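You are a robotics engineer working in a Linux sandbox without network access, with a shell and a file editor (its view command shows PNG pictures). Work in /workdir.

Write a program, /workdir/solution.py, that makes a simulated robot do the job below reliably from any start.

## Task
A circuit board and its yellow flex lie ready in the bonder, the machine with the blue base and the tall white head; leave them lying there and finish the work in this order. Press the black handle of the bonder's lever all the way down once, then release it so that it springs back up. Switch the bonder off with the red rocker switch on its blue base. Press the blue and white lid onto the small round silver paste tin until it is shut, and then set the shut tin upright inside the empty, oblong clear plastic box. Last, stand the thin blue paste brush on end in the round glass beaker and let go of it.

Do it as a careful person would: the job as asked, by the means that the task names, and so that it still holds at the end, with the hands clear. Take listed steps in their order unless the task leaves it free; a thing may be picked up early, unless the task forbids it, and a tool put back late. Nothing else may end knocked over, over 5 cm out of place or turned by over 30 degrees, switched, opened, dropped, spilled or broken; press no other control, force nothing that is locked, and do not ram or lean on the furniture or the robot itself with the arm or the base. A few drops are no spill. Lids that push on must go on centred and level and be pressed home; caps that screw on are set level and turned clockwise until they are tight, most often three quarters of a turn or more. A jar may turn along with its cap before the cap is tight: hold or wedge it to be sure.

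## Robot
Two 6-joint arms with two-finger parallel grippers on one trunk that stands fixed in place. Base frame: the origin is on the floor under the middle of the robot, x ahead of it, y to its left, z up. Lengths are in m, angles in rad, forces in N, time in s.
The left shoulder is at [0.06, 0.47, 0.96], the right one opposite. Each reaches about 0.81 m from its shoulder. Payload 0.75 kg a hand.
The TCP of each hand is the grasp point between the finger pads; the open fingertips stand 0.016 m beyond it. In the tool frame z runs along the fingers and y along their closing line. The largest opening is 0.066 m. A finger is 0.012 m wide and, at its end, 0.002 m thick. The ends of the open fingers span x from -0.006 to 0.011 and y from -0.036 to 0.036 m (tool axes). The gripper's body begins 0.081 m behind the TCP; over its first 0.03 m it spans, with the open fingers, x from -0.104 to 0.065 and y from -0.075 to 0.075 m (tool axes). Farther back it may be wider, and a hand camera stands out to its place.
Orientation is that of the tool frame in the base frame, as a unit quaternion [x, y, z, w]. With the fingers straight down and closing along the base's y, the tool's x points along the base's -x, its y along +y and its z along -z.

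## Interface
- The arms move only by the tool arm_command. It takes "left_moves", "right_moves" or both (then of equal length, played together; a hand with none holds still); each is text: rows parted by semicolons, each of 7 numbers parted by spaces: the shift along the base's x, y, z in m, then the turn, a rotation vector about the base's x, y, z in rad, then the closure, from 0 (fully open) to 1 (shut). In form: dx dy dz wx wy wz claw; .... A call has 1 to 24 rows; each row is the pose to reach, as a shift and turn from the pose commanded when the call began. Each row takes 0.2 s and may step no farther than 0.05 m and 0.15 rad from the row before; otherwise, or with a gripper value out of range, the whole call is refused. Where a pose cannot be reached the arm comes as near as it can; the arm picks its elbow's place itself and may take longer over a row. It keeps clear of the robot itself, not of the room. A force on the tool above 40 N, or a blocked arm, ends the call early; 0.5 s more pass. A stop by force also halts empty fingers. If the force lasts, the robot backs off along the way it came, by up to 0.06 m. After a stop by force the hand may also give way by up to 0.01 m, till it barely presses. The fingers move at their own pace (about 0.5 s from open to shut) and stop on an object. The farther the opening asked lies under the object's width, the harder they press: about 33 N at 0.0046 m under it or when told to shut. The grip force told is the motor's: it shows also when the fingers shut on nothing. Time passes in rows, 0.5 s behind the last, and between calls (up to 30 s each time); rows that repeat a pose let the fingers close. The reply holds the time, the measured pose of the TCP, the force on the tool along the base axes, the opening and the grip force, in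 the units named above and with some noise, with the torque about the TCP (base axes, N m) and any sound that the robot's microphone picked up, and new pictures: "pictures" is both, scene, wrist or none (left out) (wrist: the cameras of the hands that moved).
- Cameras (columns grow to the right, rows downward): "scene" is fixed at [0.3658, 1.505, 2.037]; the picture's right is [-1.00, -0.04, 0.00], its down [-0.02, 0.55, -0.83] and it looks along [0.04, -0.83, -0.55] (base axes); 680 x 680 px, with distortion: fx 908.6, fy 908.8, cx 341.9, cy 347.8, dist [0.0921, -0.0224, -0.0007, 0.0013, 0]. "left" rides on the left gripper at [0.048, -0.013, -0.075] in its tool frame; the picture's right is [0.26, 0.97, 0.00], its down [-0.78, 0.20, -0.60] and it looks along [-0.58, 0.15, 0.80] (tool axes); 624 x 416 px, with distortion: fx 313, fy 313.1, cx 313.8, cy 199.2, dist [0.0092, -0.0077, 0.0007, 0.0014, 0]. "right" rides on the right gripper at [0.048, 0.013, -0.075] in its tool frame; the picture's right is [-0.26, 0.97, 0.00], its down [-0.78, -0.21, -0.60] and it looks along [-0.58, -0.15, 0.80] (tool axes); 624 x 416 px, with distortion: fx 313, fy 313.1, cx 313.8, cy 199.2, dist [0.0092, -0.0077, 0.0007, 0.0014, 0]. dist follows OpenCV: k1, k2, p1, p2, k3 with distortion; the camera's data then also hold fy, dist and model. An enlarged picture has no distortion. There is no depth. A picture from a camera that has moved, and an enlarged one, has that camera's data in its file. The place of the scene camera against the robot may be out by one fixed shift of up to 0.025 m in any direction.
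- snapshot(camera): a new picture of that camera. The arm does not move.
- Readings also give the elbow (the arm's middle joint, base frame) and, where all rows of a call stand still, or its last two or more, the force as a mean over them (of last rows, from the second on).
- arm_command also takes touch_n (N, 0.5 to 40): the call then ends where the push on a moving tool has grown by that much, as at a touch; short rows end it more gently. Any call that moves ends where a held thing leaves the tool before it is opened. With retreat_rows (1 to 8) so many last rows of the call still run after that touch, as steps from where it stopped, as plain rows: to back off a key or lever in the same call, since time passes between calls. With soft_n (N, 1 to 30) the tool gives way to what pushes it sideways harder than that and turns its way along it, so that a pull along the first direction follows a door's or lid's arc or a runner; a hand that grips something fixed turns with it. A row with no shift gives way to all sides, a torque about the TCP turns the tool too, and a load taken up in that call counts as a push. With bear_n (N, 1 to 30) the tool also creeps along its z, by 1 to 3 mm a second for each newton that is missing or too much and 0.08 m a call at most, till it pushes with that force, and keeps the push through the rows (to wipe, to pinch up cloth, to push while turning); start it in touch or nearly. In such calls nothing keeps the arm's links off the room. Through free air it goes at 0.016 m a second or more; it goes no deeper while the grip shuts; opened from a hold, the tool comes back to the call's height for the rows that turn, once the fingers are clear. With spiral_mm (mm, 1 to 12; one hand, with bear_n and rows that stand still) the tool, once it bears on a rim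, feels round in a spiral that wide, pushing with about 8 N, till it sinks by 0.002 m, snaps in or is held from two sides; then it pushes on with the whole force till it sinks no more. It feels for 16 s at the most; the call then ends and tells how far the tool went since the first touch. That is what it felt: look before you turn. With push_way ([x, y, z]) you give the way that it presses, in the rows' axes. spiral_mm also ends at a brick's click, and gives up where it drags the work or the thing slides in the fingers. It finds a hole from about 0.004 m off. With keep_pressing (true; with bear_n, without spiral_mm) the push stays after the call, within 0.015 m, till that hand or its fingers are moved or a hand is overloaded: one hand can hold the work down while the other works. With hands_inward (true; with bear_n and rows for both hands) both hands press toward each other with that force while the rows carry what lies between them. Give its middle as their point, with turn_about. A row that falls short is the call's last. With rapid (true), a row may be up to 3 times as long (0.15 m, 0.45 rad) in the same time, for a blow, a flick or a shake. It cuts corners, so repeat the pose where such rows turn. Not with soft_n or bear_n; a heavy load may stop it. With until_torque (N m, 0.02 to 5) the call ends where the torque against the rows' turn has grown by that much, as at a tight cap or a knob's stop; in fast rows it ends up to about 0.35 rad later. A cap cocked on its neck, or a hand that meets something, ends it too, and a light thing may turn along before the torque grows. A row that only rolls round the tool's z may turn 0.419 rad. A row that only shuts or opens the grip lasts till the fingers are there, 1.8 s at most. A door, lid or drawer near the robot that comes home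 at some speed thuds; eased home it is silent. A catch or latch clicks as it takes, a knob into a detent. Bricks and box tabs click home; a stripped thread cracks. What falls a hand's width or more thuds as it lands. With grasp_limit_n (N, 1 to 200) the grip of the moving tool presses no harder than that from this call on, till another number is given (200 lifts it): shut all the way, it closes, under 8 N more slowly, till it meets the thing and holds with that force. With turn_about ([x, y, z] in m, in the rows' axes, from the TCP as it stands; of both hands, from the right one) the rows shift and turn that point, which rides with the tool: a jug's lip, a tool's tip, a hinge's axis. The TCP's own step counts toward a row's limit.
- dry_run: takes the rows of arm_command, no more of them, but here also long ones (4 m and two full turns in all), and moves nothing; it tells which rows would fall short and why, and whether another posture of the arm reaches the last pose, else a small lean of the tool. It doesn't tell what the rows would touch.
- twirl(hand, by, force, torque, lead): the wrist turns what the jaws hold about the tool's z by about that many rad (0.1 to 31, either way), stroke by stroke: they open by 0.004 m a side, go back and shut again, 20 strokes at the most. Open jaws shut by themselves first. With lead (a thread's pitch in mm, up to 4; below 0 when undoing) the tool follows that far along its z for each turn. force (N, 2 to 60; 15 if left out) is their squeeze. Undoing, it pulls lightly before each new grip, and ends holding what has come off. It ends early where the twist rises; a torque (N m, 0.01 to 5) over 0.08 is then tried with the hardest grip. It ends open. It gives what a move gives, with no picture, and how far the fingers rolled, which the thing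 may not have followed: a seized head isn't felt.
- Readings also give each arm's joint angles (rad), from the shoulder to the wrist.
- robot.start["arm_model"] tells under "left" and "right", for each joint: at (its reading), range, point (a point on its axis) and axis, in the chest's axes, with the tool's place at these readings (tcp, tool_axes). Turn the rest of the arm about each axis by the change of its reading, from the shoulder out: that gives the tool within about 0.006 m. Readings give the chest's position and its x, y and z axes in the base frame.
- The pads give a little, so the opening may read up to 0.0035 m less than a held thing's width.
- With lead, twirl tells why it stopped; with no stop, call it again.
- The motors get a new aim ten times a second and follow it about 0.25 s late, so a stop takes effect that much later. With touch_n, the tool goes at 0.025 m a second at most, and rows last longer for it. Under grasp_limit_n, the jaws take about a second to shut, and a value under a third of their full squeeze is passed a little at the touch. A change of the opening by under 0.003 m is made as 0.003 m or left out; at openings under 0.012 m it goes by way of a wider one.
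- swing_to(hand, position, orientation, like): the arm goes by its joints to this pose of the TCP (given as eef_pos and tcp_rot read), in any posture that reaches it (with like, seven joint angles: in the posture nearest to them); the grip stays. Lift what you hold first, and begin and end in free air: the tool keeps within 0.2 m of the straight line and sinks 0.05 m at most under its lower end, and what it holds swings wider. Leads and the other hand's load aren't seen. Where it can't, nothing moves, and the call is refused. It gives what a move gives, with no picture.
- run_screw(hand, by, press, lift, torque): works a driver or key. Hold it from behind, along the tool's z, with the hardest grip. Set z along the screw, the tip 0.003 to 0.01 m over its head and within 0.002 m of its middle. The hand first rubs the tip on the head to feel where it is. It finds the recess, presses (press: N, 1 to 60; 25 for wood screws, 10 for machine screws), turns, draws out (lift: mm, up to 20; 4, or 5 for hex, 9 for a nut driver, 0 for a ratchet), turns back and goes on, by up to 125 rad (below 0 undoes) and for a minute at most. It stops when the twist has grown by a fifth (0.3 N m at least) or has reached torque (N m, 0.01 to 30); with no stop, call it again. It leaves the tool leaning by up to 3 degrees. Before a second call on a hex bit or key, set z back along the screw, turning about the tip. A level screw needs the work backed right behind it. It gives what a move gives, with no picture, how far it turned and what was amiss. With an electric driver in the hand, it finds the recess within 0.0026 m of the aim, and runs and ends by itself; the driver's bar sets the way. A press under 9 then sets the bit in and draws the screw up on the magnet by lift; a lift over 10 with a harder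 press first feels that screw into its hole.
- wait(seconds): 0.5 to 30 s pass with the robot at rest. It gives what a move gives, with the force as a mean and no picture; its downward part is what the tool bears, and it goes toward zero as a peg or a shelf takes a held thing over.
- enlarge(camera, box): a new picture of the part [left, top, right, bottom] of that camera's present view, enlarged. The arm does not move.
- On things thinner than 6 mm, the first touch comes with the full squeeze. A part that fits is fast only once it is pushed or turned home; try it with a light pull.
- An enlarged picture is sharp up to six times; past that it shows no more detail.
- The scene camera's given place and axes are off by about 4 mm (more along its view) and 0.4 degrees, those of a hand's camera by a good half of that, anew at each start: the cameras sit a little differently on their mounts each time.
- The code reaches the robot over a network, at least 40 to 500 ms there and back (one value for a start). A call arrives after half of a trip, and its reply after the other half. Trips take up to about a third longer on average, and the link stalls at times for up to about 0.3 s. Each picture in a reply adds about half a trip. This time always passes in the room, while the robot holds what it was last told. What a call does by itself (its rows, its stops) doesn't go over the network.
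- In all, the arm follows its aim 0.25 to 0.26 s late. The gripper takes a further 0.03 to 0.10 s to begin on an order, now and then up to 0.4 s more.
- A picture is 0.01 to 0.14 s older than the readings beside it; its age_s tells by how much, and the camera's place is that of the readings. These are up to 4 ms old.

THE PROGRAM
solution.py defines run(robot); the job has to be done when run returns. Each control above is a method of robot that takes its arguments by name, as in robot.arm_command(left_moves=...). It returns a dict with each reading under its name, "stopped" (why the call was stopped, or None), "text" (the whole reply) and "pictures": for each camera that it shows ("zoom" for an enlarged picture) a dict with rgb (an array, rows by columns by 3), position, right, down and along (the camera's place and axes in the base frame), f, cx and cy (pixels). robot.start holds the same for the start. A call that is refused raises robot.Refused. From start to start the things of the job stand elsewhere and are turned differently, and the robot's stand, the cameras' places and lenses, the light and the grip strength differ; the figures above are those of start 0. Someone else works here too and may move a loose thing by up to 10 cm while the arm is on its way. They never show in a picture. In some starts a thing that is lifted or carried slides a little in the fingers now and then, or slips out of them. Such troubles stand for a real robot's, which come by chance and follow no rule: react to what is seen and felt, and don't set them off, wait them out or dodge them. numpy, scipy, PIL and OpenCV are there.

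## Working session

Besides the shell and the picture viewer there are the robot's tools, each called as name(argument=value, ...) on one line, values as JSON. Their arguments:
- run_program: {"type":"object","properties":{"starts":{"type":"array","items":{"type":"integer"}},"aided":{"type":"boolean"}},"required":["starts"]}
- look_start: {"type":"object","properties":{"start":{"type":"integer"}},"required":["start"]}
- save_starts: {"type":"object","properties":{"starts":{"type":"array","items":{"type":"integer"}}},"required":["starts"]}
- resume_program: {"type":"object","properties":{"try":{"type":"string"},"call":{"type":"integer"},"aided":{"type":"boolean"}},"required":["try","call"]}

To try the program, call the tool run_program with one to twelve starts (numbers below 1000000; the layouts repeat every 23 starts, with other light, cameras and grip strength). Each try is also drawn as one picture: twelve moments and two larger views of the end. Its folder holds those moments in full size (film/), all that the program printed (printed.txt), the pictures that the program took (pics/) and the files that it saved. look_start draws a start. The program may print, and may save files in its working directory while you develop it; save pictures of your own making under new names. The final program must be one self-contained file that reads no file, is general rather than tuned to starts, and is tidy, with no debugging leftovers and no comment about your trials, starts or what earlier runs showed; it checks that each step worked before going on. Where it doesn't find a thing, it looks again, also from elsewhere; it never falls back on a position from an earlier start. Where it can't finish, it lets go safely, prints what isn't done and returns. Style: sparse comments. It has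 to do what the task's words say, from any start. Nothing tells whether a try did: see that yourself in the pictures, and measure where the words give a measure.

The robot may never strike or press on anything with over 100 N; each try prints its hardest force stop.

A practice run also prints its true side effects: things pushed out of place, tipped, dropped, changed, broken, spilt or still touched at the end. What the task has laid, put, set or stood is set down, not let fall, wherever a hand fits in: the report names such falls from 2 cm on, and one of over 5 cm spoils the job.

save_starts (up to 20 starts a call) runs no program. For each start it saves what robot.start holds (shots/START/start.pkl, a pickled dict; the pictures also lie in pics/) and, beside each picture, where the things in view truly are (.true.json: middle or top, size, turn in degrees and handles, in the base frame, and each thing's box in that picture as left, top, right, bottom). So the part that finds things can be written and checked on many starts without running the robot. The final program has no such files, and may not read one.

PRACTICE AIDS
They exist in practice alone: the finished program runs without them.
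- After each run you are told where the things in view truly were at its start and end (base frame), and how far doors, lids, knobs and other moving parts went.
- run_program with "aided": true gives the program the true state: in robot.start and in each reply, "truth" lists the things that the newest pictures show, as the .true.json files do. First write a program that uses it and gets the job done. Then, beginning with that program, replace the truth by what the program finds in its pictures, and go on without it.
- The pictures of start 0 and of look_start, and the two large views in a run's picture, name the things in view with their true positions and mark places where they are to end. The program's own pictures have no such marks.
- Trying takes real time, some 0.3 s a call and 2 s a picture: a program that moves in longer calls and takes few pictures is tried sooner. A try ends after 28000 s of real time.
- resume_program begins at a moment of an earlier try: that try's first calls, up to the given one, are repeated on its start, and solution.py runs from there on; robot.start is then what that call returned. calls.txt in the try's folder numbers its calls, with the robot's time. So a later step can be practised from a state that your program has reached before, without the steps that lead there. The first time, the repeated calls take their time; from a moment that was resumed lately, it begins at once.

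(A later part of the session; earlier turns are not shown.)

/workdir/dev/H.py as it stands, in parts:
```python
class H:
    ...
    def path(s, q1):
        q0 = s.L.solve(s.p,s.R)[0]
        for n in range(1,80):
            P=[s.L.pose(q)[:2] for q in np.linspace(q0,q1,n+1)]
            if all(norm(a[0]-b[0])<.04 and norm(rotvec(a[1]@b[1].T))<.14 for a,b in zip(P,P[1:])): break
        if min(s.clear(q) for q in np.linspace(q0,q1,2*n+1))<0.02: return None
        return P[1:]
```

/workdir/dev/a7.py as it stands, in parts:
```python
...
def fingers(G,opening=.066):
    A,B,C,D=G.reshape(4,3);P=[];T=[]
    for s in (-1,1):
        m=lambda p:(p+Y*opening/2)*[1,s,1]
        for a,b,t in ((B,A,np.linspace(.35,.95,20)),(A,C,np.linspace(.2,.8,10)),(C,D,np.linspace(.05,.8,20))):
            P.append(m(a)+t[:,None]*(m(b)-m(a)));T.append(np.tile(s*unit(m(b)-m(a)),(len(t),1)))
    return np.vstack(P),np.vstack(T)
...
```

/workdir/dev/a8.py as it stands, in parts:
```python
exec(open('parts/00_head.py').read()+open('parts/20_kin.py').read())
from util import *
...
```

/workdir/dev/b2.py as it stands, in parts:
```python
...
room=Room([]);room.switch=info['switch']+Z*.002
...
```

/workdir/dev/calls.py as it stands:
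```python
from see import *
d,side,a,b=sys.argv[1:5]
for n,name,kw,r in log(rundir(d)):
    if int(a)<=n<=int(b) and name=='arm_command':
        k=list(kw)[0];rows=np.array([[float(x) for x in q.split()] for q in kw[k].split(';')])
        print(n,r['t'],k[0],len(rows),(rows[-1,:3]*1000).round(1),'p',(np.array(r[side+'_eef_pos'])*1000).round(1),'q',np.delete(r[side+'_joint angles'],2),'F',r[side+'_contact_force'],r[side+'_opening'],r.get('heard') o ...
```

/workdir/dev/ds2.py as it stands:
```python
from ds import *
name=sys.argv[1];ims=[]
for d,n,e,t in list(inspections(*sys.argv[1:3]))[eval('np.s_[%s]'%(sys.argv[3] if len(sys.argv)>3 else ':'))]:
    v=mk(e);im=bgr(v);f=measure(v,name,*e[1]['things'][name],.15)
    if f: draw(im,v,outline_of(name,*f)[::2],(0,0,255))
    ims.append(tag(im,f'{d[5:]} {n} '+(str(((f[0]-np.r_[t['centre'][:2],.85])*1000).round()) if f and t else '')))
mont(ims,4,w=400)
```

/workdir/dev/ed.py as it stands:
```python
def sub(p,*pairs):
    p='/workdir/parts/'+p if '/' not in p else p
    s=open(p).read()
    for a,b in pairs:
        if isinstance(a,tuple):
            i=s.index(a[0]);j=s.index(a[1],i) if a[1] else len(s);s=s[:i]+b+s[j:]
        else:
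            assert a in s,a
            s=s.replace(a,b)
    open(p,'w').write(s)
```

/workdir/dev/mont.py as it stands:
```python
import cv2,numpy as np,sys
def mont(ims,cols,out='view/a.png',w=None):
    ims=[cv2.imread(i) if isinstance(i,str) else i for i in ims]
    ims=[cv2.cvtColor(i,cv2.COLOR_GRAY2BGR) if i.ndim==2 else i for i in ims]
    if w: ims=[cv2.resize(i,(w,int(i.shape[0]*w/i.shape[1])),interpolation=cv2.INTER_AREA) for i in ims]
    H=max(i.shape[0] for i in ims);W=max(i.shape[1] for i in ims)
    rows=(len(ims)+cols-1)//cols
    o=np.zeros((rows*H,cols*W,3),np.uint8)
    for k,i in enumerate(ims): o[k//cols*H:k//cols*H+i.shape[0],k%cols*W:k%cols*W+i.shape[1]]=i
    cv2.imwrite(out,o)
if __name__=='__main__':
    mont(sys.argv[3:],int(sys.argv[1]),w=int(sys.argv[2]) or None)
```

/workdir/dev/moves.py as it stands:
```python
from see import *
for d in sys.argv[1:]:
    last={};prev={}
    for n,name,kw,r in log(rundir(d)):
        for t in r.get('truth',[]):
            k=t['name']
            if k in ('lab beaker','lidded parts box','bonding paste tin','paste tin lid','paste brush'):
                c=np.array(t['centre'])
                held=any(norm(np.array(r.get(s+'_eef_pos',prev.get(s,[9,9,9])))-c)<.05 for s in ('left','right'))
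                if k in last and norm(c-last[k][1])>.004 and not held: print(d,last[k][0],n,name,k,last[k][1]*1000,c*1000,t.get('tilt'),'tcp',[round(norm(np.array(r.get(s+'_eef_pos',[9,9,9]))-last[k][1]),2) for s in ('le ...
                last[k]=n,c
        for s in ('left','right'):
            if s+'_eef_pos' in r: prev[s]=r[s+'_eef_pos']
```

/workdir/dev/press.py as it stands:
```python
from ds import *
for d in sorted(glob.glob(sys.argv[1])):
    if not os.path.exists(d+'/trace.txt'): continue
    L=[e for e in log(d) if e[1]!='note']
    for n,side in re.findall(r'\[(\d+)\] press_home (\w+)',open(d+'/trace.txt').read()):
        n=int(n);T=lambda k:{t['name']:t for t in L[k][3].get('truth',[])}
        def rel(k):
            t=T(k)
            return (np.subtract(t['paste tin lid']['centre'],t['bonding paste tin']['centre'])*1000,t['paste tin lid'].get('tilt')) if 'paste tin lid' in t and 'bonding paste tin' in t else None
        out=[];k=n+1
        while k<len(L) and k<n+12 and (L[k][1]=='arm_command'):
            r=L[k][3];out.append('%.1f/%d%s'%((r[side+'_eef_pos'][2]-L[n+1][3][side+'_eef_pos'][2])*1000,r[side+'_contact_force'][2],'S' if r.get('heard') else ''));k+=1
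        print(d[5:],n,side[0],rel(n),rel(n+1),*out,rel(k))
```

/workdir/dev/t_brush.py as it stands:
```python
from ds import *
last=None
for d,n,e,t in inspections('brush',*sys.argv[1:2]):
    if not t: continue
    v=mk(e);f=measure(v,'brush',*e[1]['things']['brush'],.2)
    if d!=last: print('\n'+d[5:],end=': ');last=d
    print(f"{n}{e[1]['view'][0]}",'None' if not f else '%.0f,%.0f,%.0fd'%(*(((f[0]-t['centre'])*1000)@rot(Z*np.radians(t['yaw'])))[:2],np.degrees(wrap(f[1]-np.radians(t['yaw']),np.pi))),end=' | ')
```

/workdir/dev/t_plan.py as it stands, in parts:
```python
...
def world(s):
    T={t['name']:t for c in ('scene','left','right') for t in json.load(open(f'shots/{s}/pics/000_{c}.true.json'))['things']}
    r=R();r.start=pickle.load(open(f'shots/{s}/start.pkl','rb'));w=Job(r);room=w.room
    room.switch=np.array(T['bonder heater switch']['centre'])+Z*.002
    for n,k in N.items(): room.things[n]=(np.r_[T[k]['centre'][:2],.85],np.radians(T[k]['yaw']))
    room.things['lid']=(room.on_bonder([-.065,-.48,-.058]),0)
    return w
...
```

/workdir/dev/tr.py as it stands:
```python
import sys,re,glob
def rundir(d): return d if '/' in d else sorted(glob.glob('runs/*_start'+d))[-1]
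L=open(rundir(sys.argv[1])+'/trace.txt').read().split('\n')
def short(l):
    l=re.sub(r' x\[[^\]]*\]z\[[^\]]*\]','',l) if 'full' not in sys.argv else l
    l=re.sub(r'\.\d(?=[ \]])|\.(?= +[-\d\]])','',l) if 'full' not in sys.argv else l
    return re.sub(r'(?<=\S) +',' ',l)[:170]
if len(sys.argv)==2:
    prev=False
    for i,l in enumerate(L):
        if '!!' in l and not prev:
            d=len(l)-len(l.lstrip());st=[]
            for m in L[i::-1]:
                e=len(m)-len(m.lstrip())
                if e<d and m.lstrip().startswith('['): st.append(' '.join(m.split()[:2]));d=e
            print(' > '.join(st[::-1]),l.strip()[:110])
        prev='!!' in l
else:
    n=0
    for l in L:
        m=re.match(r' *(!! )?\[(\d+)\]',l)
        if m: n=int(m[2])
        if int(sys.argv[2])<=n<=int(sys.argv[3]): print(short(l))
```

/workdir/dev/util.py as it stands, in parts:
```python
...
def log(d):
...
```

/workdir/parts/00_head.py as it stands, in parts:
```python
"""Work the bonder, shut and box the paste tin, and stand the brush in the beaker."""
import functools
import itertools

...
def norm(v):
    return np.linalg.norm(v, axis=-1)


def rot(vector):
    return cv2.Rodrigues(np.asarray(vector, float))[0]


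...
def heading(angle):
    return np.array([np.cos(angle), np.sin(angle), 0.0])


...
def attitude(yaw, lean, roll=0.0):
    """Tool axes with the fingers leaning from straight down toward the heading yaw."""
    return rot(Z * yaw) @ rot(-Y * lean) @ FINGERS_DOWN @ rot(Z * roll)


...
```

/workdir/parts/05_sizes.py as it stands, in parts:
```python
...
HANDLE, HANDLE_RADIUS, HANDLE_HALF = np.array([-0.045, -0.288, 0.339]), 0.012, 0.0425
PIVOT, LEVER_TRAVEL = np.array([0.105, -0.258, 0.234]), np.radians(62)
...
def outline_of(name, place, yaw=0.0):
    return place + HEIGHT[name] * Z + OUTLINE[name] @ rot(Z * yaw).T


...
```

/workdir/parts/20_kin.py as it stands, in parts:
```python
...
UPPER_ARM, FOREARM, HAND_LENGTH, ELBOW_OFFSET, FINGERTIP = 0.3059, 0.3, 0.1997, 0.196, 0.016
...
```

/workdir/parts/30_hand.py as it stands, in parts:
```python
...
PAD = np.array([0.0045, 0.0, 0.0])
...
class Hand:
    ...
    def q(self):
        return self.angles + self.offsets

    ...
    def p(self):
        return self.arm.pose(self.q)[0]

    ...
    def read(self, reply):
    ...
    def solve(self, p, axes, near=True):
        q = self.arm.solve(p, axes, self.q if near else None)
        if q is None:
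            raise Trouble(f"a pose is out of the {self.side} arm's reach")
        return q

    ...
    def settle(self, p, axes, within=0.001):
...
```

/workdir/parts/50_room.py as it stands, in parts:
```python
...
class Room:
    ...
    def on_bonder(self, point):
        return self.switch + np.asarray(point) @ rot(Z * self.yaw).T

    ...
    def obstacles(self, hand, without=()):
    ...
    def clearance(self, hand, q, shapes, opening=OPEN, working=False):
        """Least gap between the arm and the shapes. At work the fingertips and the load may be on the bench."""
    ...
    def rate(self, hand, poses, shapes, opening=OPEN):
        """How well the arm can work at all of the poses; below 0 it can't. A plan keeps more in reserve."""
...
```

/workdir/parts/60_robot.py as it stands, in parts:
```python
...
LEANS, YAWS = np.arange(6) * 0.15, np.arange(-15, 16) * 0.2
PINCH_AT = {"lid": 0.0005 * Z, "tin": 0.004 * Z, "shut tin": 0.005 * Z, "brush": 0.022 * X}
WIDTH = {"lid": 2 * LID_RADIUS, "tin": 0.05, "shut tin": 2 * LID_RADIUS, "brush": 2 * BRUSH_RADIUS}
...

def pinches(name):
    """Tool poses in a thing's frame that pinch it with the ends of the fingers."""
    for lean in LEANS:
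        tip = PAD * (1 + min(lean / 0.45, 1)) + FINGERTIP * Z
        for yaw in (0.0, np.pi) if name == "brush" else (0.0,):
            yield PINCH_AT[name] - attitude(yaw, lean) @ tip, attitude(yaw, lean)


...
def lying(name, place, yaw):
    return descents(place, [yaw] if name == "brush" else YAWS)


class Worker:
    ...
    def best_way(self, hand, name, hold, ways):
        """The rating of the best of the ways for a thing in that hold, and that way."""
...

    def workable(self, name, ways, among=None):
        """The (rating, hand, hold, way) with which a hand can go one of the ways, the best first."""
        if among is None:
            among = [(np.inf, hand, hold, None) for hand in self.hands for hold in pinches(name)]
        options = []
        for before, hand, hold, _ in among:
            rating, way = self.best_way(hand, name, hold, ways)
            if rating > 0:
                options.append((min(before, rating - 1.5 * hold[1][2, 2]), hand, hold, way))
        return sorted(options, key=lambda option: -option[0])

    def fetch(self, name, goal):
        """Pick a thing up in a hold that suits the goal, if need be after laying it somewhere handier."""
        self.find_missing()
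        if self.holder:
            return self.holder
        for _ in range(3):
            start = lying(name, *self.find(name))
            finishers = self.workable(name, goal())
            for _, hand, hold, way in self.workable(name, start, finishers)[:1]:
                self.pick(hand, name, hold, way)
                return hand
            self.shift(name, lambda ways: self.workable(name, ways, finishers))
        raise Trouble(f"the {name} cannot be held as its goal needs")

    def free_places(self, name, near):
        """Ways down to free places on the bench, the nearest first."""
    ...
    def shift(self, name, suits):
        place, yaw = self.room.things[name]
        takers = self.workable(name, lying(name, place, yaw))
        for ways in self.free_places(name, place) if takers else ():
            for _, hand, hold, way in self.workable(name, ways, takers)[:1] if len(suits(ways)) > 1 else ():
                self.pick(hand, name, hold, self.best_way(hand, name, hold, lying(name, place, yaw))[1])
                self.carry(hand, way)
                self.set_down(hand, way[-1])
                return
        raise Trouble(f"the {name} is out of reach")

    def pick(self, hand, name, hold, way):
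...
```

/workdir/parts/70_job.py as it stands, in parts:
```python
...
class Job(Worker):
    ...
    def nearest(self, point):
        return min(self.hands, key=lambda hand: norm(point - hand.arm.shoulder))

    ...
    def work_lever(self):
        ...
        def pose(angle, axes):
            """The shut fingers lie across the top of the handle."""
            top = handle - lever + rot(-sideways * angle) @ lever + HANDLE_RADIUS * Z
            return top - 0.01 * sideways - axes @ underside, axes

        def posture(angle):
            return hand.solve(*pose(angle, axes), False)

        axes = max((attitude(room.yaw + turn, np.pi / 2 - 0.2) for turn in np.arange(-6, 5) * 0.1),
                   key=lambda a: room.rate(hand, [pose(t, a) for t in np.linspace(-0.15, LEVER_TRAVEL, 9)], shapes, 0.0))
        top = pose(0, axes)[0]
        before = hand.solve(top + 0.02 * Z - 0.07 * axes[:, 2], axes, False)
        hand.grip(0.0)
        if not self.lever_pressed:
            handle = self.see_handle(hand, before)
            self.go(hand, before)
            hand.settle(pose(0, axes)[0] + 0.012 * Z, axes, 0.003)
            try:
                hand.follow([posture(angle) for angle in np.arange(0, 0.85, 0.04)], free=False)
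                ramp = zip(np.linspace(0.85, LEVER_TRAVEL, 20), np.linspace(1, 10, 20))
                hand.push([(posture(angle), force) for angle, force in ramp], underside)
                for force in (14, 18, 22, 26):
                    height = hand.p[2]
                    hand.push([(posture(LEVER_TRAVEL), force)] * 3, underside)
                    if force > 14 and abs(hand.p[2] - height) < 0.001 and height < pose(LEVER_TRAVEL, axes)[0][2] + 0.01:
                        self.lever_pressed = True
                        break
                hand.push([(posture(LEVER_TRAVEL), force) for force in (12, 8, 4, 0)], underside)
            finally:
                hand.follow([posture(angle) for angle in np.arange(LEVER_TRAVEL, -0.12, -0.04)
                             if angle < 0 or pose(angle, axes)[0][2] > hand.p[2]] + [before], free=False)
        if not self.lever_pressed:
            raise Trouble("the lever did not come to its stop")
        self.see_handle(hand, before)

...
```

run_program(starts=[3,5,12,14,17], aided=true)

```text
start 3: the program ran to its end; ended at 304 s after 189 calls; force stops 0; side effects: none; picture: runs/012_start3/film.png
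truly, at the start (base frame, m): bonder lever middle [0.538, 0.215, 1.205], turned to -0.0 degrees (shut 0.0, open 62.0); bonder heater switch middle [0.525, 0.49, 0.906], turned to 9.0 degrees (shut -9.0, open 9.0); bonding paste tin middle [0.418, 0.189, 0.858], turned 6.0 degrees; chip box top [0.316, 0.279, 0.854], turned -99.0 degrees; paste brush middle [0.305, 0.064, 0.855], turned -75.0 degrees; lab beaker middle [0.415, -0.236, 0.897], turned 82.0 degrees; lidded parts box middle [0.316, 0.279, 0.88], turned -99.0 degrees; heat tape roll middle [0.34, 0.66, 0.855], turned -90.0 degrees; bonder head middle [0.61, 0.3, 1.021], slid to 0.0 (shut 0.0, open 0.043); test button middle [0.556, -0.375, 0.894], slid to -0.0 (shut 0.0, open 0.003); driver flex middle [0.592, 0.313, 0.913], turned -90.0 degrees; middle of the flex middle [0.592, 0.3, 0.913], turned to 0.0 degrees (shut 0.0, open 80.0); preheater dial middle [0.511, -0.7, 0.884], turned to 0.0 degrees (shut 0.0, open 270.0); clear tape roll middle [0.34, 0.78, 0.856], turned -90.0 degrees; bonder middle [0.633, 0.3, 1.03], turned -90.0 degrees; SB-3227 source board middle [0.618, 0.3, 0.913], turned -90.0 degrees
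truly, at the end (base frame, m): bonder lever middle [0.538, 0.215, 1.205], turned to -0.0 degrees (shut 0.0, open 62.0); bonder heater switch middle [0.525, 0.49, 0.906], turned to -9.0 degrees (shut -9.0, open 9.0); chip box top [0.316, 0.279, 0.854], turned -99.0 degrees; paste brush middle [0.42, -0.204, 0.95], turned 79.0 degrees; lab beaker middle [0.415, -0.236, 0.897], turned 81.0 degrees; lidded parts box middle [0.316, 0.279, 0.88], turned -99.0 degrees; paste tin lid middle [0.316, 0.279, 0.869], turned -89.0 degrees; heat tape roll middle [0.34, 0.66, 0.855], turned -90.0 degrees; test button middle [0.556, -0.375, 0.894], slid to -0.0 (shut 0.0, open 0.003); bonder head middle [0.61, 0.3, 1.021], slid to 0.0 (shut 0.0, open 0.043); driver flex middle [0.592, 0.313, 0.913], turned -90.0 degrees; middle of the flex middle [0.592, 0.3, 0.913], turned to 0.0 degrees (shut 0.0, open 80.0); preheater dial middle [0.511, -0.7, 0.884], turned to 0.0 degrees (shut 0.0, open 270.0); clear tape roll middle [0.34, 0.78, 0.856], turned -90.0 degrees; bonder middle [0.633, 0.3, 1.03], turned -90.0 degrees; SB-3227 source board middle [0.618, 0.3, 0.913], turned -90.0 degrees
truly, parts that move: bonder lever turns from 0 (shut) to 62 (open) degrees: -0 at the start, -0 to 62 on the way, -0 at the end; bonder heater switch turns from -9 (shut) to 9 (open) degrees: 9 at the start, -9 to 9 on the way, -9 at the end; bonder head slides from 0 (shut) to 43 (open) mm: 0 at the start, 0 to 43 on the way, 0 at the end; test button slides from 0 (shut) to 3 (open) mm: -0 at the start, -0 to -0 on the way, -0 at the end; middle of the flex turns from 0 (shut) to 80 (open) degrees: 0 at the start, 0 to 0 on the way, 0 at the end; preheater dial turns from 0 (shut) to 270 (open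) degrees: 0 at the start, 0 to 0 on the way, 0 at the end; microscope lens slides from 0 (shut) to 30 (open) mm: 0 at the start, 0 to 0 on the way, 0 at the end; tester lid turns from 0 (shut) to 100 (open) degrees: 100 at the start, 100 to 100 on the way, 100 at the end
Trouble: the brush is not where it was
DEV beaker not confirmed
DEV beaker not confirmed
All steps are done.

start 5: the program ran to its end; ended at 330 s after 197 calls; force stops 0; side effects: none; picture: runs/012_start5/film.png
truly, at the start (base frame, m): bonder lever middle [0.588, 0.165, 1.205], turned to -0.0 degrees (shut 0.0, open 62.0); bonder heater switch middle [0.575, 0.44, 0.906], turned to 9.0 degrees (shut -9.0, open 9.0); bonding paste tin middle [0.5, 0.08, 0.858], turned -90.0 degrees; chip box top [0.414, 0.203, 0.854], turned 145.0 degrees; paste brush middle [0.39, -0.058, 0.855], turned -127.0 degrees; lab beaker middle [0.424, -0.238, 0.897], turned 160.0 degrees; heat tape roll middle [0.39, 0.61, 0.855], turned -90.0 degrees; lidded parts box middle [0.414, 0.203, 0.88], turned 145.0 degrees; test button middle [0.606, -0.425, 0.894], slid to -0.0 (shut 0.0, open 0.003); clear tape roll middle [0.39, 0.73, 0.856], turned -90.0 degrees; curled end of the flex middle [0.512, 0.651, 0.851], turned to 1.3 degrees (shut 0.0, open 80.0); middle of the flex middle [0.525, 0.65, 0.85], turned to 0.0 degrees (shut 0.0, open 80.0); driver flex middle [0.538, 0.649, 0.85], turned 175.0 degrees; bonder head middle [0.66, 0.25, 1.021], slid to 0.0 (shut 0.0, open 0.043)
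truly, at the end (base frame, m): bonder lever middle [0.588, 0.165, 1.205], turned to -0.0 degrees (shut 0.0, open 62.0); bonder heater switch middle [0.575, 0.44, 0.906], turned to -9.0 degrees (shut -9.0, open 9.0); bonding paste tin middle [0.415, 0.202, 0.862], turned -99.0 degrees; paste brush middle [0.427, -0.208, 0.951], turned 78.0 degrees; lab beaker middle [0.424, -0.238, 0.897], turned 160.0 degrees; heat tape roll middle [0.39, 0.61, 0.855], turned -90.0 degrees; lidded parts box middle [0.414, 0.203, 0.88], turned 145.0 degrees; test button middle [0.606, -0.425, 0.894], slid to -0.0 (shut 0.0, open 0.003); paste tin lid middle [0.415, 0.202, 0.869], turned -77.0 degrees; clear tape roll middle [0.39, 0.73, 0.856], turned -90.0 degrees; curled end of the flex middle [0.512, 0.651, 0.851], turned to 1.3 degrees (shut 0.0, open 80.0); middle of the flex middle [0.525, 0.65, 0.85], turned to 0.0 degrees (shut 0.0, open 80.0); driver flex middle [0.538, 0.649, 0.85], turned 175.0 degrees; bonder head middle [0.66, 0.25, 1.021], slid to 0.0 (shut 0.0, open 0.043)
truly, parts that move: bonder lever turns from 0 (shut) to 62 (open) degrees: -0 at the start, -0 to 62 on the way, -0 at the end; bonder heater switch turns from -9 (shut) to 9 (open) degrees: 9 at the start, -9 to 9 on the way, -9 at the end; test button slides from 0 (shut) to 3 (open) mm: -0 at the start, -0 to -0 on the way, -0 at the end; curled end of the flex turns from 0 (shut) to 80 (open) degrees: 1.3 at the start, 1.3 to 1.3 on the way, 1.3 at the end; middle of the flex turns from 0 (shut) to 80 (open) degrees: 0 at the start, 0 to 0 on the way, 0 at the end; bonder head slides from 0 (shut) to 43 (open) mm: 0 at the start, 0 to 43 on the way, 0 at the end; preheater dial turns from 0 (shut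) to 270 (open) degrees: 0 at the start, 0 to 0 on the way, 0 at the end; tester lid turns from 0 (shut) to 100 (open) degrees: 100 at the start, 100 to 100 on the way, 100 at the end
All steps are done.

start 12: the program ran to its end; ended at 256 s after 147 calls; force stops 0; side effects: none; picture: runs/012_start12/film.png
truly, at the start (base frame, m): bonder lever middle [0.588, 0.165, 1.205], turned to -0.0 degrees (shut 0.0, open 62.0); bonder heater switch middle [0.575, 0.44, 0.906], turned to 9.0 degrees (shut -9.0, open 9.0); bonding paste tin middle [0.451, 0.161, 0.858], turned -146.0 degrees; chip box top [0.446, 0.347, 0.854], turned 77.0 degrees; paste brush middle [0.419, -0.099, 0.855], turned -4.0 degrees; lab beaker middle [0.41, -0.187, 0.897], turned 56.0 degrees; lidded parts box middle [0.446, 0.347, 0.88], turned 77.0 degrees; heat tape roll middle [0.39, 0.61, 0.855], turned -90.0 degrees; test button middle [0.606, -0.425, 0.894], slid to -0.0 (shut 0.0, open 0.003); clear tape roll middle [0.39, 0.73, 0.856], turned -90.0 degrees; curled end of the flex middle [0.512, 0.651, 0.851], turned to 1.3 degrees (shut 0.0, open 80.0); middle of the flex middle [0.525, 0.65, 0.85], turned to 0.0 degrees (shut 0.0, open 80.0); driver flex middle [0.538, 0.649, 0.85], turned 175.0 degrees; bonder head middle [0.66, 0.25, 1.021], slid to 0.0 (shut 0.0, open 0.043)
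truly, at the end (base frame, m): bonder lever middle [0.588, 0.165, 1.205], turned to -0.0 degrees (shut 0.0, open 62.0); bonder heater switch middle [0.575, 0.44, 0.906], turned to -9.0 degrees (shut -9.0, open 9.0); bonding paste tin middle [0.447, 0.347, 0.862], turned -123.0 degrees; chip box top [0.446, 0.347, 0.854], turned 77.0 degrees; paste brush middle [0.419, -0.099, 0.855], turned -4.0 degrees; lab beaker middle [0.41, -0.187, 0.897], turned 56.0 degrees; lidded parts box middle [0.446, 0.347, 0.88], turned 77.0 degrees; paste tin lid middle [0.447, 0.347, 0.869], turned -33.0 degrees; heat tape roll middle [0.39, 0.61, 0.855], turned -90.0 degrees; test button middle [0.606, -0.425, 0.894], slid to -0.0 (shut 0.0, open 0.003); clear tape roll middle [0.39, 0.73, 0.856], turned -90.0 degrees; bonder head middle [0.66, 0.25, 1.021], slid to 0.0 (shut 0.0, open 0.043)
truly, parts that move: bonder lever turns from 0 (shut) to 62 (open) degrees: -0 at the start, -0 to 62 on the way, -0 at the end; bonder heater switch turns from -9 (shut) to 9 (open) degrees: 9 at the start, -9 to 9 on the way, -9 at the end; test button slides from 0 (shut) to 3 (open) mm: -0 at the start, -0 to -0 on the way, -0 at the end; curled end of the flex turns from 0 (shut) to 80 (open) degrees: 1.3 at the start, 1.3 to 1.3 on the way, 1.3 at the end; middle of the flex turns from 0 (shut) to 80 (open) degrees: 0 at the start, 0 to 0 on the way, 0 at the end; bonder head slides from 0 (shut) to 43 (open) mm: 0 at the start, 0 to 43 on the way, 0 at the end; preheater dial turns from 0 (shut) to 270 (open) degrees: 0 at the start, 0 to 0 on the way, 0 at the end; tester lid turns from 0 (shut) to 100 (open) degrees: 100 at the start, 100 to 100 on the way, 100 at the end
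Trouble: the brush is out of reach
Trouble: the brush is out of reach
Trouble: the brush is out of reach
Trouble: the brush is out of reach
Trouble: the brush is out of reach
Not done: stand the brush in the beaker

start 14: the program ran to its end; ended at 173 s after 81 calls; force stops 0; side effects: bonder lever was not taken as far as it goes; picture: runs/012_start14/film.png
truly, at the start (base frame, m): bonder lever middle [0.638, 0.165, 1.205], turned to -0.0 degrees (shut 0.0, open 62.0); bonder heater switch middle [0.625, 0.44, 0.906], turned to 9.0 degrees (shut -9.0, open 9.0); bonding paste tin middle [0.499, 0.151, 0.858], turned -140.0 degrees; chip box top [0.468, 0.304, 0.854], turned 5.0 degrees; paste brush middle [0.456, 0.023, 0.855], turned 177.0 degrees; lab beaker middle [0.5, -0.3, 0.897], turned -66.0 degrees; heat tape roll middle [0.44, 0.61, 0.855], turned -90.0 degrees; lidded parts box middle [0.468, 0.304, 0.88], turned 5.0 degrees; clear tape roll middle [0.44, 0.73, 0.856], turned -90.0 degrees; curled end of the flex middle [0.562, 0.651, 0.851], turned to 1.3 degrees (shut 0.0, open 80.0); test button middle [0.656, -0.425, 0.894], slid to -0.0 (shut 0.0, open 0.003)
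truly, at the end (base frame, m): bonder lever middle [0.638, 0.165, 1.205], turned to -0.0 degrees (shut 0.0, open 62.0); bonder heater switch middle [0.625, 0.44, 0.906], turned to 9.0 degrees (shut -9.0, open 9.0); bonding paste tin middle [0.499, 0.151, 0.858], turned -140.0 degrees; chip box top [0.468, 0.304, 0.854], turned 5.0 degrees; paste brush middle [0.456, 0.023, 0.855], turned 177.0 degrees; lab beaker middle [0.5, -0.3, 0.897], turned -66.0 degrees; heat tape roll middle [0.44, 0.61, 0.855], turned -90.0 degrees; lidded parts box middle [0.468, 0.304, 0.88], turned 5.0 degrees; clear tape roll middle [0.44, 0.73, 0.856], turned -90.0 degrees; test button middle [0.656, -0.425, 0.894], slid to -0.0 (shut 0.0, open 0.003)
truly, parts that move: bonder lever turns from 0 (shut) to 62 (open) degrees: -0 at the start, -0 to 41.7 on the way, -0 at the end; bonder heater switch turns from -9 (shut) to 9 (open) degrees: 9 at the start, 9 to 9 on the way, 9 at the end; curled end of the flex turns from 0 (shut) to 80 (open) degrees: 1.3 at the start, 1.3 to 1.3 on the way, 1.3 at the end; test button slides from 0 (shut) to 3 (open) mm: -0 at the start, -0 to -0 on the way, -0 at the end; preheater dial turns from 0 (shut) to 270 (open) degrees: 0 at the start, 0 to 0 on the way, 0 at the end; tester power switch turns from -9 (shut) to 9 (open) degrees: -9 at the start, -9 to -9 on the way, -9 at the end; bonder head slides from 0 (shut) to 43 (open) mm: 0 at the start, 0 to 28.9 on the way, 0 at the end; hot bar slides from 0 (shut) to 3 (open) mm: -0 at the start, -0 to -0 on the way, -0 at the end
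Trouble: left arm: a row fell short
Trouble: left arm: a row fell short
Trouble: left arm: a row fell short
Trouble: left arm: a row fell short
Trouble: left arm: a row fell short
Not done: press and release the lever; switch the bonder off; shut the tin; set the tin in the box; stand the brush in the beaker

start 17: the program ran to its end; ended at 391 s after 206 calls; force stops 0; side effects: none; picture: runs/012_start17/film.png
truly, at the start (base frame, m): bonder lever middle [0.638, 0.165, 1.205], turned to -0.0 degrees (shut 0.0, open 62.0); bonder heater switch middle [0.625, 0.44, 0.906], turned to 9.0 degrees (shut -9.0, open 9.0); bonding paste tin middle [0.472, 0.076, 0.858], turned -112.0 degrees; chip box top [0.453, 0.235, 0.854], turned 121.0 degrees; paste brush middle [0.47, -0.106, 0.855], turned 83.0 degrees; lab beaker middle [0.559, -0.322, 0.897], turned 61.0 degrees; heat tape roll middle [0.44, 0.61, 0.855], turned -90.0 degrees; lidded parts box middle [0.453, 0.235, 0.88], turned 121.0 degrees; clear tape roll middle [0.44, 0.73, 0.856], turned -90.0 degrees; curled end of the flex middle [0.562, 0.651, 0.851], turned to 1.3 degrees (shut 0.0, open 80.0); test button middle [0.656, -0.425, 0.894], slid to -0.0 (shut 0.0, open 0.003)
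truly, at the end (base frame, m): bonder lever middle [0.638, 0.165, 1.205], turned to -0.0 degrees (shut 0.0, open 62.0); bonder heater switch middle [0.625, 0.44, 0.906], turned to -9.0 degrees (shut -9.0, open 9.0); chip box top [0.456, 0.236, 0.854], turned 124.0 degrees; paste brush middle [0.56, -0.29, 0.951], turned 84.0 degrees; lab beaker middle [0.559, -0.322, 0.897], turned 61.0 degrees; heat tape roll middle [0.44, 0.61, 0.855], turned -90.0 degrees; lidded parts box middle [0.456, 0.236, 0.88], turned 124.0 degrees; paste tin lid middle [0.458, 0.233, 0.869], turned 12.0 degrees; clear tape roll middle [0.44, 0.73, 0.856], turned -90.0 degrees; curled end of the flex middle [0.562, 0.651, 0.851], turned to 1.3 degrees (shut 0.0, open 80.0); test button middle [0.656, -0.425, 0.894], slid to -0.0 (shut 0.0, open 0.003)
truly, parts that move: bonder lever turns from 0 (shut) to 62 (open) degrees: -0 at the start, -0 to 62 on the way, -0 at the end; bonder heater switch turns from -9 (shut) to 9 (open) degrees: 9 at the start, -9 to 9 on the way, -9 at the end; curled end of the flex turns from 0 (shut) to 80 (open) degrees: 1.3 at the start, 1.3 to 1.3 on the way, 1.3 at the end; test button slides from 0 (shut) to 3 (open) mm: -0 at the start, -0 to -0 on the way, -0 at the end; preheater dial turns from 0 (shut) to 270 (open) degrees: 0 at the start, 0 to 0 on the way, 0 at the end; tester power switch turns from -9 (shut) to 9 (open) degrees: -9 at the start, -9 to -9 on the way, -9 at the end; bonder head slides from 0 (shut) to 43 (open) mm: 0 at the start, 0 to 43 on the way, 0 at the end; hot bar slides from 0 (shut) to 3 (open) mm: -0 at the start, -0 to 0.9 on the way, -0 at the end
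Trouble: left arm: stopped in row 9 (left hand): the held thing left the tool; the commanded pose is now the measured one
Trouble: the shut tin is not in the fingers
All steps are done.
```

```bash
cd /workdir; for s in 3 5 12 14 17; do echo == $s; python3 dev/tr.py $s | head -3; done; python3 dev/moves.py 3 5 17; python3 dev/press.py 'runs/012*' | sed 's/array//g; s/  */ /g'; python3 dev/calls.py 14 left 38 47 | sed 's/left joints allow.*//' | cut -c1-300; python3 dev/t_brush.py 'runs/012*'; python3 dev/ds2.py beaker 'runs/012*'
```

```text
== 3
[138] stand_brush > [138] fetch > [141] pick > [146] inspect !! [147] Trouble('the brush is not where it was')
[147] stand_brush > [171] watch_brush > [175] still_there > [175] inspect !! [176] Trouble('the beaker is not where it was')
[147] stand_brush > [179] watch_brush > [180] still_there > [180] inspect !! [181] Trouble('the beaker is not where it was')
== 5
== 12
[128] stand_brush > [128] fetch > [132] shift !! [132] Trouble('the brush is out of reach')
[132] stand_brush > [132] fetch > [137] shift !! [137] Trouble('the brush is out of reach')
[137] stand_brush > [137] fetch > [140] shift !! [140] Trouble('the brush is out of reach')
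== 14
[34] work_lever !! [42] Trouble('left arm: a row fell short')
[42] work_lever !! [52] Trouble('left arm: a row fell short')
[52] work_lever !! [62] Trouble('left arm: a row fell short')
== 17
[105] box_tin > [125] bring > [125] carry > [125] travel !! [126] Trouble('left arm: stopped in row 9 (left hand): the held thing left the tool; the commanded pose is 
[126] recover !! [126] Trouble('the shut tin is not in the fingers')
3 144 145 arm_command paste brush [318.  12. 855.] [329. -30. 855.] 0 tcp [np.float64(0.55), np.float64(0.04)]
17 125 126 arm_command bonding paste tin [469.  77. 932.] [475. 127. 858.] 0 tcp [np.float64(0.1), np.float64(0.62)]
17 125 126 arm_command paste tin lid [469.  77. 938.] [475. 127. 865.] 0 tcp [np.float64(0.09), np.float64(0.62)]
17 199 200 arm_command paste brush [ 561. -290.  960.] [ 560. -290.  951.] 57 tcp [np.float64(0.36), np.float64(0.04)]
012_start12 89 l (([ 1., 0., 17.]), 0) (([1., 0., 8.]), 0) 0.0/-1 0.0/5 0.0/11 -0.8/19S -0.7/25 -1.0/-1 (([0., 0., 7.]), 0)
012_start17 95 r (([-1., 0., 19.]), 0) (([0., 1., 8.]), 1) 0.0/-2 -0.2/5 -0.8/11 -1.4/20S -1.6/27 -1.9/-1 (([0., 0., 7.]), 0)
012_start3 96 l (([-1., -1., 18.]), 0) (([ 2., -2., 12.]), 1) 0.0/5 0.3/3 -0.1/11 -1.0/21 -6.8/18S -7.1/23 -6.3/-1 (([0., 0., 7.]), 1)
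012_start5 91 r (([ 0., 0., 17.]), 0) (([ 3., 0., 13.]), 0) 0.0/2 -0.6/8 -0.5/11 -2.8/19 -3.4/27 -10.3/31S -9.7/1 (([0., 0., 7.]), 2)
38 69.9 l 6 [ 38.1 -28.4  26.4] p [ 549.1  168.5 1296.5] q [ 0.53  0.12  1.15  0.15  0.53 -0.16] F [-2.7, 2.3, -5.2] 0.0  
39 72.5 l 9 [ 56.4 -35.8 -16.4] p [ 604.7  133.8 1277.2] q [ 0.53  0.37  0.84  0.12  0.59 -0.13] F [-4.5, 4.3, -3.9] 0.0  
40 77.4 l 24 [ -19.7   -4.2 -160.6] p [ 570.7  127.8 1148.4] q [ 0.58  0.22  1.52  0.82  0.04 -0.84] F [-3.0, 4.2, 5.2] 0.0  
41 83.0 l 24 [-31.9  47.4 167.7] p [ 553.9  174.2 1287.1] q [ 0.51  0.11  1.19  0.17  0.51 -0.17] F [19.8, -9.3, 12.0] 0.0  
42 84.0 l 2 [ 4.8 -1.4 -5.1] p [ 553.5  173.9 1287.8] q [ 0.51  0.11  1.18  0.17  0.51 -0.17] F [-7.7, 2.3, -10.1] 0.0  
43 85.2 l 3 [0. 0. 0.] p [ 553.2  173.8 1288.3] q [ 0.51  0.11  1.18  0.17  0.52 -0.17] F [-4.8, 1.8, -7.5] 0.0  
44 87.0 l 6 [-39.2  28.7 -24.5] p [ 514.7  203.2 1265.4] q [ 0.53 -0.02  1.31  0.02  0.68 -0.04] F [-0.2, 2.1, -4.7] 0.0  
46 89.2 l 7 [-49.7  29.1  32.4] p [ 462.9  230.4 1304.4] q [ 0.53 -0.17  1.35  0.04  0.79 -0.04] F [4.8, -3.7, 7.6] 0.0  

012_start12: 132r 12,1,2d | 137r 8,1,2d | 140r 10,1,1d | 143r 12,1,2d | 146r 10,1,2d | 
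012_start17: 173r 9,-6,-2d | 177r 11,-4,-0d | 178r 11,-4,-0d | 180r 11,-3,-1d | 186r 7,-3,-1d | 
012_start3: 66l -3,-6,-1d | 69l -3,-6,-0d | 141l -1,-4,-1d | 147r None | 150r 0,-6,1d | 153r 0,-6,1d | 157r 0,-6,1d | 158r 0,-6,1d | 160r 0,-6,1d | 167r 2,-6,1d | 
012_start5: 165r 2,1,-0d | 169r 2,0,-0d | 170r 2,0,-0d | 172r 2,0,-0d | 178r 4,0,0d | 
```

View /workdir/view/a.png

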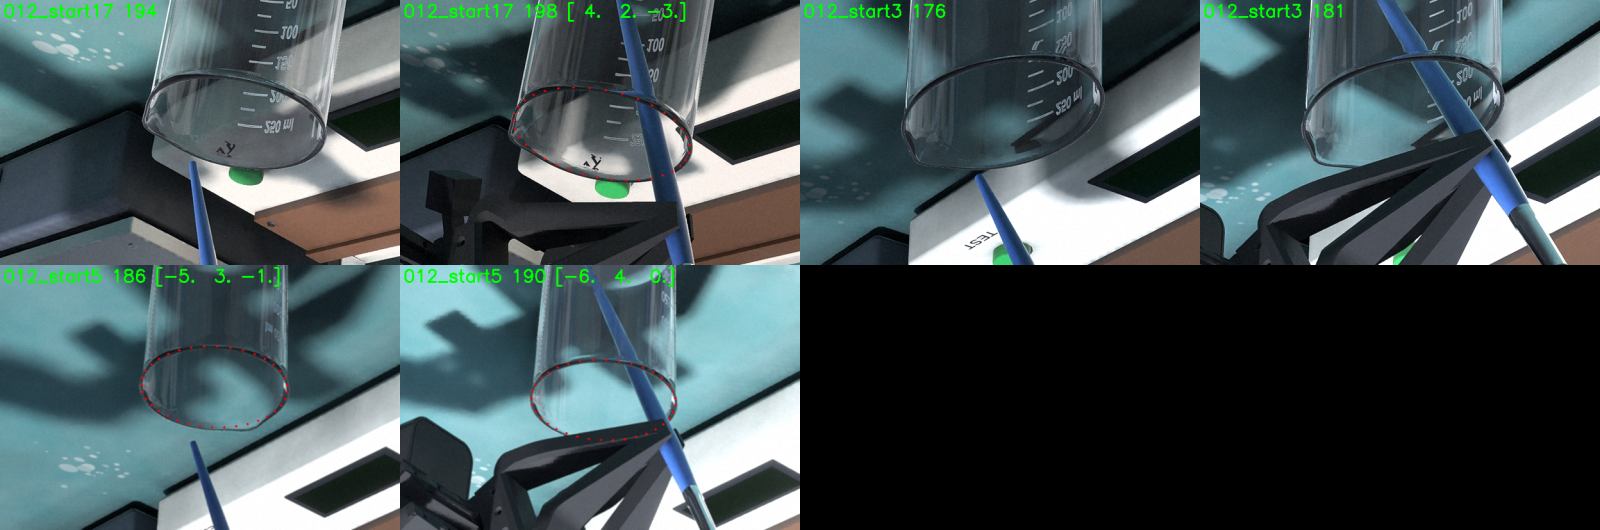

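```bash
cd /workdir && python3 - <<'E'
import sys; sys.path.insert(0,'dev')
from t_plan import *
from util import log
print([l for n,nm,kw,r in log('runs/012_start14') if n==40 and nm!='note' for l in r['text'].split('\n') if 'reach' in l])
for s in (10,3,0,7,19,14):
    w=world(s);room=w.room
    handle, sideways = room.on_bonder(HANDLE), heading(room.yaw + np.pi / 2)
    hand, lever = w.nearest(handle), handle - room.on_bonder(PIVOT)
    shapes, underside = room.obstacles(hand, ("handle", "other arm")), np.array([0.016, 0, -0.018])
    def pose(angle, axes):
        top = handle - lever + rot(-sideways * angle) @ lever + HANDLE_RADIUS * Z
        return top - 0.01 * sideways - axes @ underside, axes
    print(s,room.switch)
    for dip in (.2,.35):
      o=''
      for turn in np.arange(-6,5,2)*.1:
        a=attitude(turn,np.pi/2-dip);P=[pose(t,a) for t in np.linspace(-.15,LEVER_TRAVEL,9)];Q=[hand.arm.solve(*p) for p in P]
        o+=' | none' if any(q is None for q in Q) else ' | %.1f: %.1f w%.2f e%.2f g%d'%(turn,room.rate(hand,P,shapes,0.),min(q[4] for q in Q),min(q[2]-.196 for q in Q),1000*min(room.clearance(hand,q,shapes,0.,True) for q in Q))
      print(' ',dip,o)
E
```

```text
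["left hand out of reach, approached as far as the arm can: row 21 (row 21: the arm can't take that pose from this posture; short by 0.006 m and 0.035 rad)"]
10 [0.47 0.54 0.91]
  0.2  | -0.6: -1.0 w0.02 e1.40 g1 | -0.4: 1.5 w0.33 e1.40 g7 | -0.2: 1.8 w0.64 e1.36 g12 | 0.0: 1.9 w0.89 e1.28 g16 | 0.2: 2.0 w1.11 e1.18 g17 | 0.4: 1.8 w1.32 e1.03 g12
  0.35  | -0.6: -1.0 w0.05 e1.26 g4 | -0.4: -1.0 w0.26 e1.26 g9 | -0.2: 1.8 w0.55 e1.22 g13 | 0.0: 2.0 w0.81 e1.14 g17 | 0.2: 1.9 w1.05 e1.04 g17 | 0.4: 1.8 w1.26 e0.89 g12
3 [0.53 0.49 0.91]
  0.2  | none | -0.4: 1.5 w0.34 e1.15 g7 | -0.2: 1.8 w0.62 e1.09 g12 | 0.0: 1.9 w0.86 e0.99 g16 | 0.2: 2.0 w1.09 e0.83 g17 | 0.4: 1.8 w1.30 e0.61 g12
  0.35  | none | -0.4: -1.0 w0.28 e0.99 g9 | -0.2: 1.8 w0.55 e0.93 g13 | 0.0: 2.0 w0.80 e0.82 g17 | 0.2: 1.9 w1.03 e0.64 g17 | 0.4: -1.0 w1.26 e0.34 g12
0 [0.57 0.44 0.91]
  0.2  | -0.6: -1.0 w0.07 e0.82 g1 | -0.4: 1.5 w0.35 e0.79 g7 | -0.2: 1.8 w0.60 e0.70 g12 | 0.0: 1.8 w0.84 e0.51 g16 | none | none
  0.35  | -0.6: -1.0 w0.04 e0.59 g4 | -0.4: -1.0 w0.30 e0.55 g9 | -0.2: -1.0 w0.56 e0.42 g13 | none | none | none
7 [0.57 0.49 0.91]
  0.2  | -0.6: -1.0 w0.05 e0.96 g1 | -0.4: -1.0 w0.25 e0.96 g7 | -0.2: 1.7 w0.53 e0.90 g12 | 0.0: 1.9 w0.77 e0.79 g16 | 0.2: 2.0 w1.00 e0.59 g17 | none
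  0.35  | -0.6: -1.0 w0.07 e0.77 g4 | -0.4: -1.0 w0.20 e0.76 g9 | -0.2: 1.8 w0.46 e0.70 g13 | 0.0: 2.0 w0.72 e0.56 g17 | 0.2: -1.0 w0.96 e0.27 g17 | none
19 [0.57 0.54 0.91]
  0.2  | -0.6: -1.0 w0.18 e1.06 g1 | -0.4: -1.0 w0.12 e1.08 g7 | -0.2: 1.7 w0.42 e1.05 g12 | 0.0: 1.9 w0.69 e0.96 g16 | 0.2: 2.0 w0.92 e0.83 g17 | 0.4: 1.8 w1.14 e0.62 g12
  0.35  | -0.6: -1.0 w0.19 e0.89 g4 | -0.4: -1.0 w0.09 e0.90 g9 | -0.2: 1.9 w0.36 e0.87 g13 | 0.0: 2.0 w0.62 e0.78 g17 | 0.2: 2.0 w0.87 e0.63 g17 | 0.4: -1.0 w1.10 e0.35 g12
14 [0.62 0.44 0.91]
  0.2  | -0.6: -1.0 w0.02 e0.49 g1 | -0.4: -1.0 w0.26 e0.47 g7 | -0.2: -1.0 w0.52 e0.31 g12 | none | none | none
  0.35  | none | none | none | none | none | none
```

```bash
cd /workdir && cat > /tmp/e7.py <<'E'
import sys; sys.path.insert(0,'dev')
from ed import sub
sub('60_robot.py',
('''PINCH_AT = {"lid": 0.0005 * Z, "tin": 0.004 * Z, "shut tin": 0.005 * Z, "brush": 0.022 * X}''',
 '''PINCH_AT = {"lid": [0.0005 * Z], "tin": [0.004 * Z], "shut tin": [0.005 * Z],
            "brush": np.outer([0.022, 0.045, 0.068, -0.015, -0.055], X)}'''),
('''        for yaw in (0.0, np.pi) if name == "brush" else (0.0,):
            yield PINCH_AT[name] - attitude(yaw, lean) @ tip, attitude(yaw, lean)''',
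'''        for point, yaw in itertools.product(PINCH_AT[name], (0.0, np.pi) if name == "brush" else (0.0,)):
            merit = 1.5 * np.cos(lean) - 12 * norm(point - PINCH_AT[name][0])
            yield merit, (point - attitude(yaw, lean) @ tip, attitude(yaw, lean))'''),
('''    """Tool poses in a thing's frame that pinch it with the ends of the fingers."""''','''    """Tool poses in a thing's frame that pinch it with the ends of the fingers, each with its merit."""'''),
(('    def workable','    def fetch'),
'''    def workable(self, name, ways, among=None):
        """The plans with which a hand can go one of the ways, the best first."""
        if among is None:
            among = [Plan(np.inf, merit, hand, hold, None) for hand in self.hands for merit, hold in pinches(name)]
        rated = [(plan, *self.best_way(plan.hand, name, plan.hold, ways)) for plan in among]
        return sorted((plan._replace(rating=min(plan.rating, rating), way=way) for plan, rating, way in rated if rating > 0),
                      key=lambda plan: -plan.rating - plan.merit)

'''),
('''            for _, hand, hold, way in self.workable(name, start, finishers)[:1]:
                self.pick(hand, name, hold, way)
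                return hand''','''            for plan in self.workable(name, start, finishers)[:1]:
                self.pick(plan.hand, name, plan.hold, plan.way)
                return plan.hand'''),
('''            for _, hand, hold, way in self.workable(name, ways, takers)''','''            for _, _, hand, hold, way in self.workable(name, ways, takers)'''),
('''def pinches(name):''','''Plan = collections.namedtuple("Plan", "rating merit hand hold way")


def pinches(name):'''),
)
s=open('parts/60_robot.py').read().replace('\n\n\nPlan =','\nPlan =');open('parts/60_robot.py','w').write(s)
sub('00_head.py',('import functools\n','import collections\nimport functools\n'))
sub('70_job.py',
('np.linspace(-0.15, LEVER_TRAVEL, 9)','np.linspace(-0.03, LEVER_TRAVEL, 9)'),
('for turn in np.arange(-6, 5) * 0.1)','for turn in np.arange(-3, 5) * 0.1)'),
('''            hand.settle(pose(0, axes)[0] + 0.012 * Z, axes, 0.003)
''','''            above = pose(0, axes)[0] + 0.012 * Z
            hand.settle(above, axes, 0.003)
'''),
('''np.arange(LEVER_TRAVEL, -0.12, -0.04)
                             if angle < 0 or pose(angle, axes)[0][2] > hand.p[2]] + [before], free=False)''',
'''np.arange(LEVER_TRAVEL, 0, -0.04)
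                             if pose(angle, axes)[0][2] > hand.p[2]] + [hand.solve(above, axes, False), before], free=False)'''),
)
E
python3 /tmp/e7.py; cat > dev/t_reach.py <<'E'
from t_plan import *
def perturb(w,rng,name):
    room=w.room;p,y=room.things[name];shapes=room.obstacles(w.left,(name,'other arm','stand'))
    for _ in range(200):
        q=p+heading(rng.uniform(0,7))*rng.uniform(.04,.1);yy=y+rng.uniform(-.4,.4)
        P=outline_of(name,q,yy);P[:,2]=.858
        if P[:,0].min()>room.switch[0]-.245 and min(s(P).min() for s in shapes)>.012: room.things[name]=(q,yy);return
def plan(w,n,goal):
    room=w.room;f=w.workable(n,goal())
    if not f: return 'NOGOAL'
    o=w.workable(n,lying(n,*room.things[n]),f)
    if o: return 'ok'+o[0].hand.side[0]+('%.0f'%(1000*(o[0].hold[0]+o[0].hold[1]@(PAD+FINGERTIP*Z))[0]) if n=='brush' else '')
    t=w.workable(n,lying(n,*room.things[n]))
    if not t: return 'NOTAKER'
    for ways in w.free_places(n,room.things[n][0]):
        if len(w.workable(n,ways,f))>1 and w.workable(n,ways,t): return 'relay'
    return 'NORELAY'
if __name__=='__main__':
  for k in range(int(sys.argv[1]),int(sys.argv[2])):
    w=world(k%23);room=w.room;t=time.time();rng=np.random.default_rng(k);out=[]
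    moved=['-','lid','tin','box','brush','beaker'][0 if k<23 else 1+(k//23)%5]
    if k>=23: perturb(w,rng,moved)
    T=dict(room.things)
    for n,goal in (('lid',w.onto_tin),('shut tin',w.into_box),('brush',w.into_beaker)):
        if n=='shut tin': room.things[n]=room.things.pop('tin');del room.things['lid']
        if n=='brush': del room.things['shut tin']
        out.append(plan(w,n,goal))
    if k<23: print(k,*out,end=' | ')
    elif any(o[0]=='N' for o in out): print(k,k%23,moved,T[moved][0][:2],'%.0f'%np.degrees(T[moved][1]),*out,'%.0fs'%(time.time()-t),flush=True)
E
(timeout 560 python3 dev/t_reach.py 0 138 > /tmp/p0.txt & timeout 560 python3 dev/t_reach.py 138 253 > /tmp/p1.txt; wait); cat /tmp/p0.txt /tmp/p1.txt
```

```text
0 okl okl okr22 | 1 okl okl okr22 | 2 okr relay okr23 | 3 okl okl okr21 | 4 okl okl okr23 | 5 okr okl okr22 | 6 okl okl okr68 | 7 okr okl relay | 8 okl okl okr22 | 9 okr okl okr23 | 10 okl okl okr22 | 11 okl okl okr21 | 12 okl okl okr68 | 13 okl okl okr22 | 14 okl okl okr18 | 15 okl okl okr18 | 16 okr okl okr22 | 17 okr okl okr22 | 18 okl okl okr21 | 19 okl okl okr18 | 20 okl okl relay | 21 okr okl okr25 | 22 okl okl okr18 | 
```

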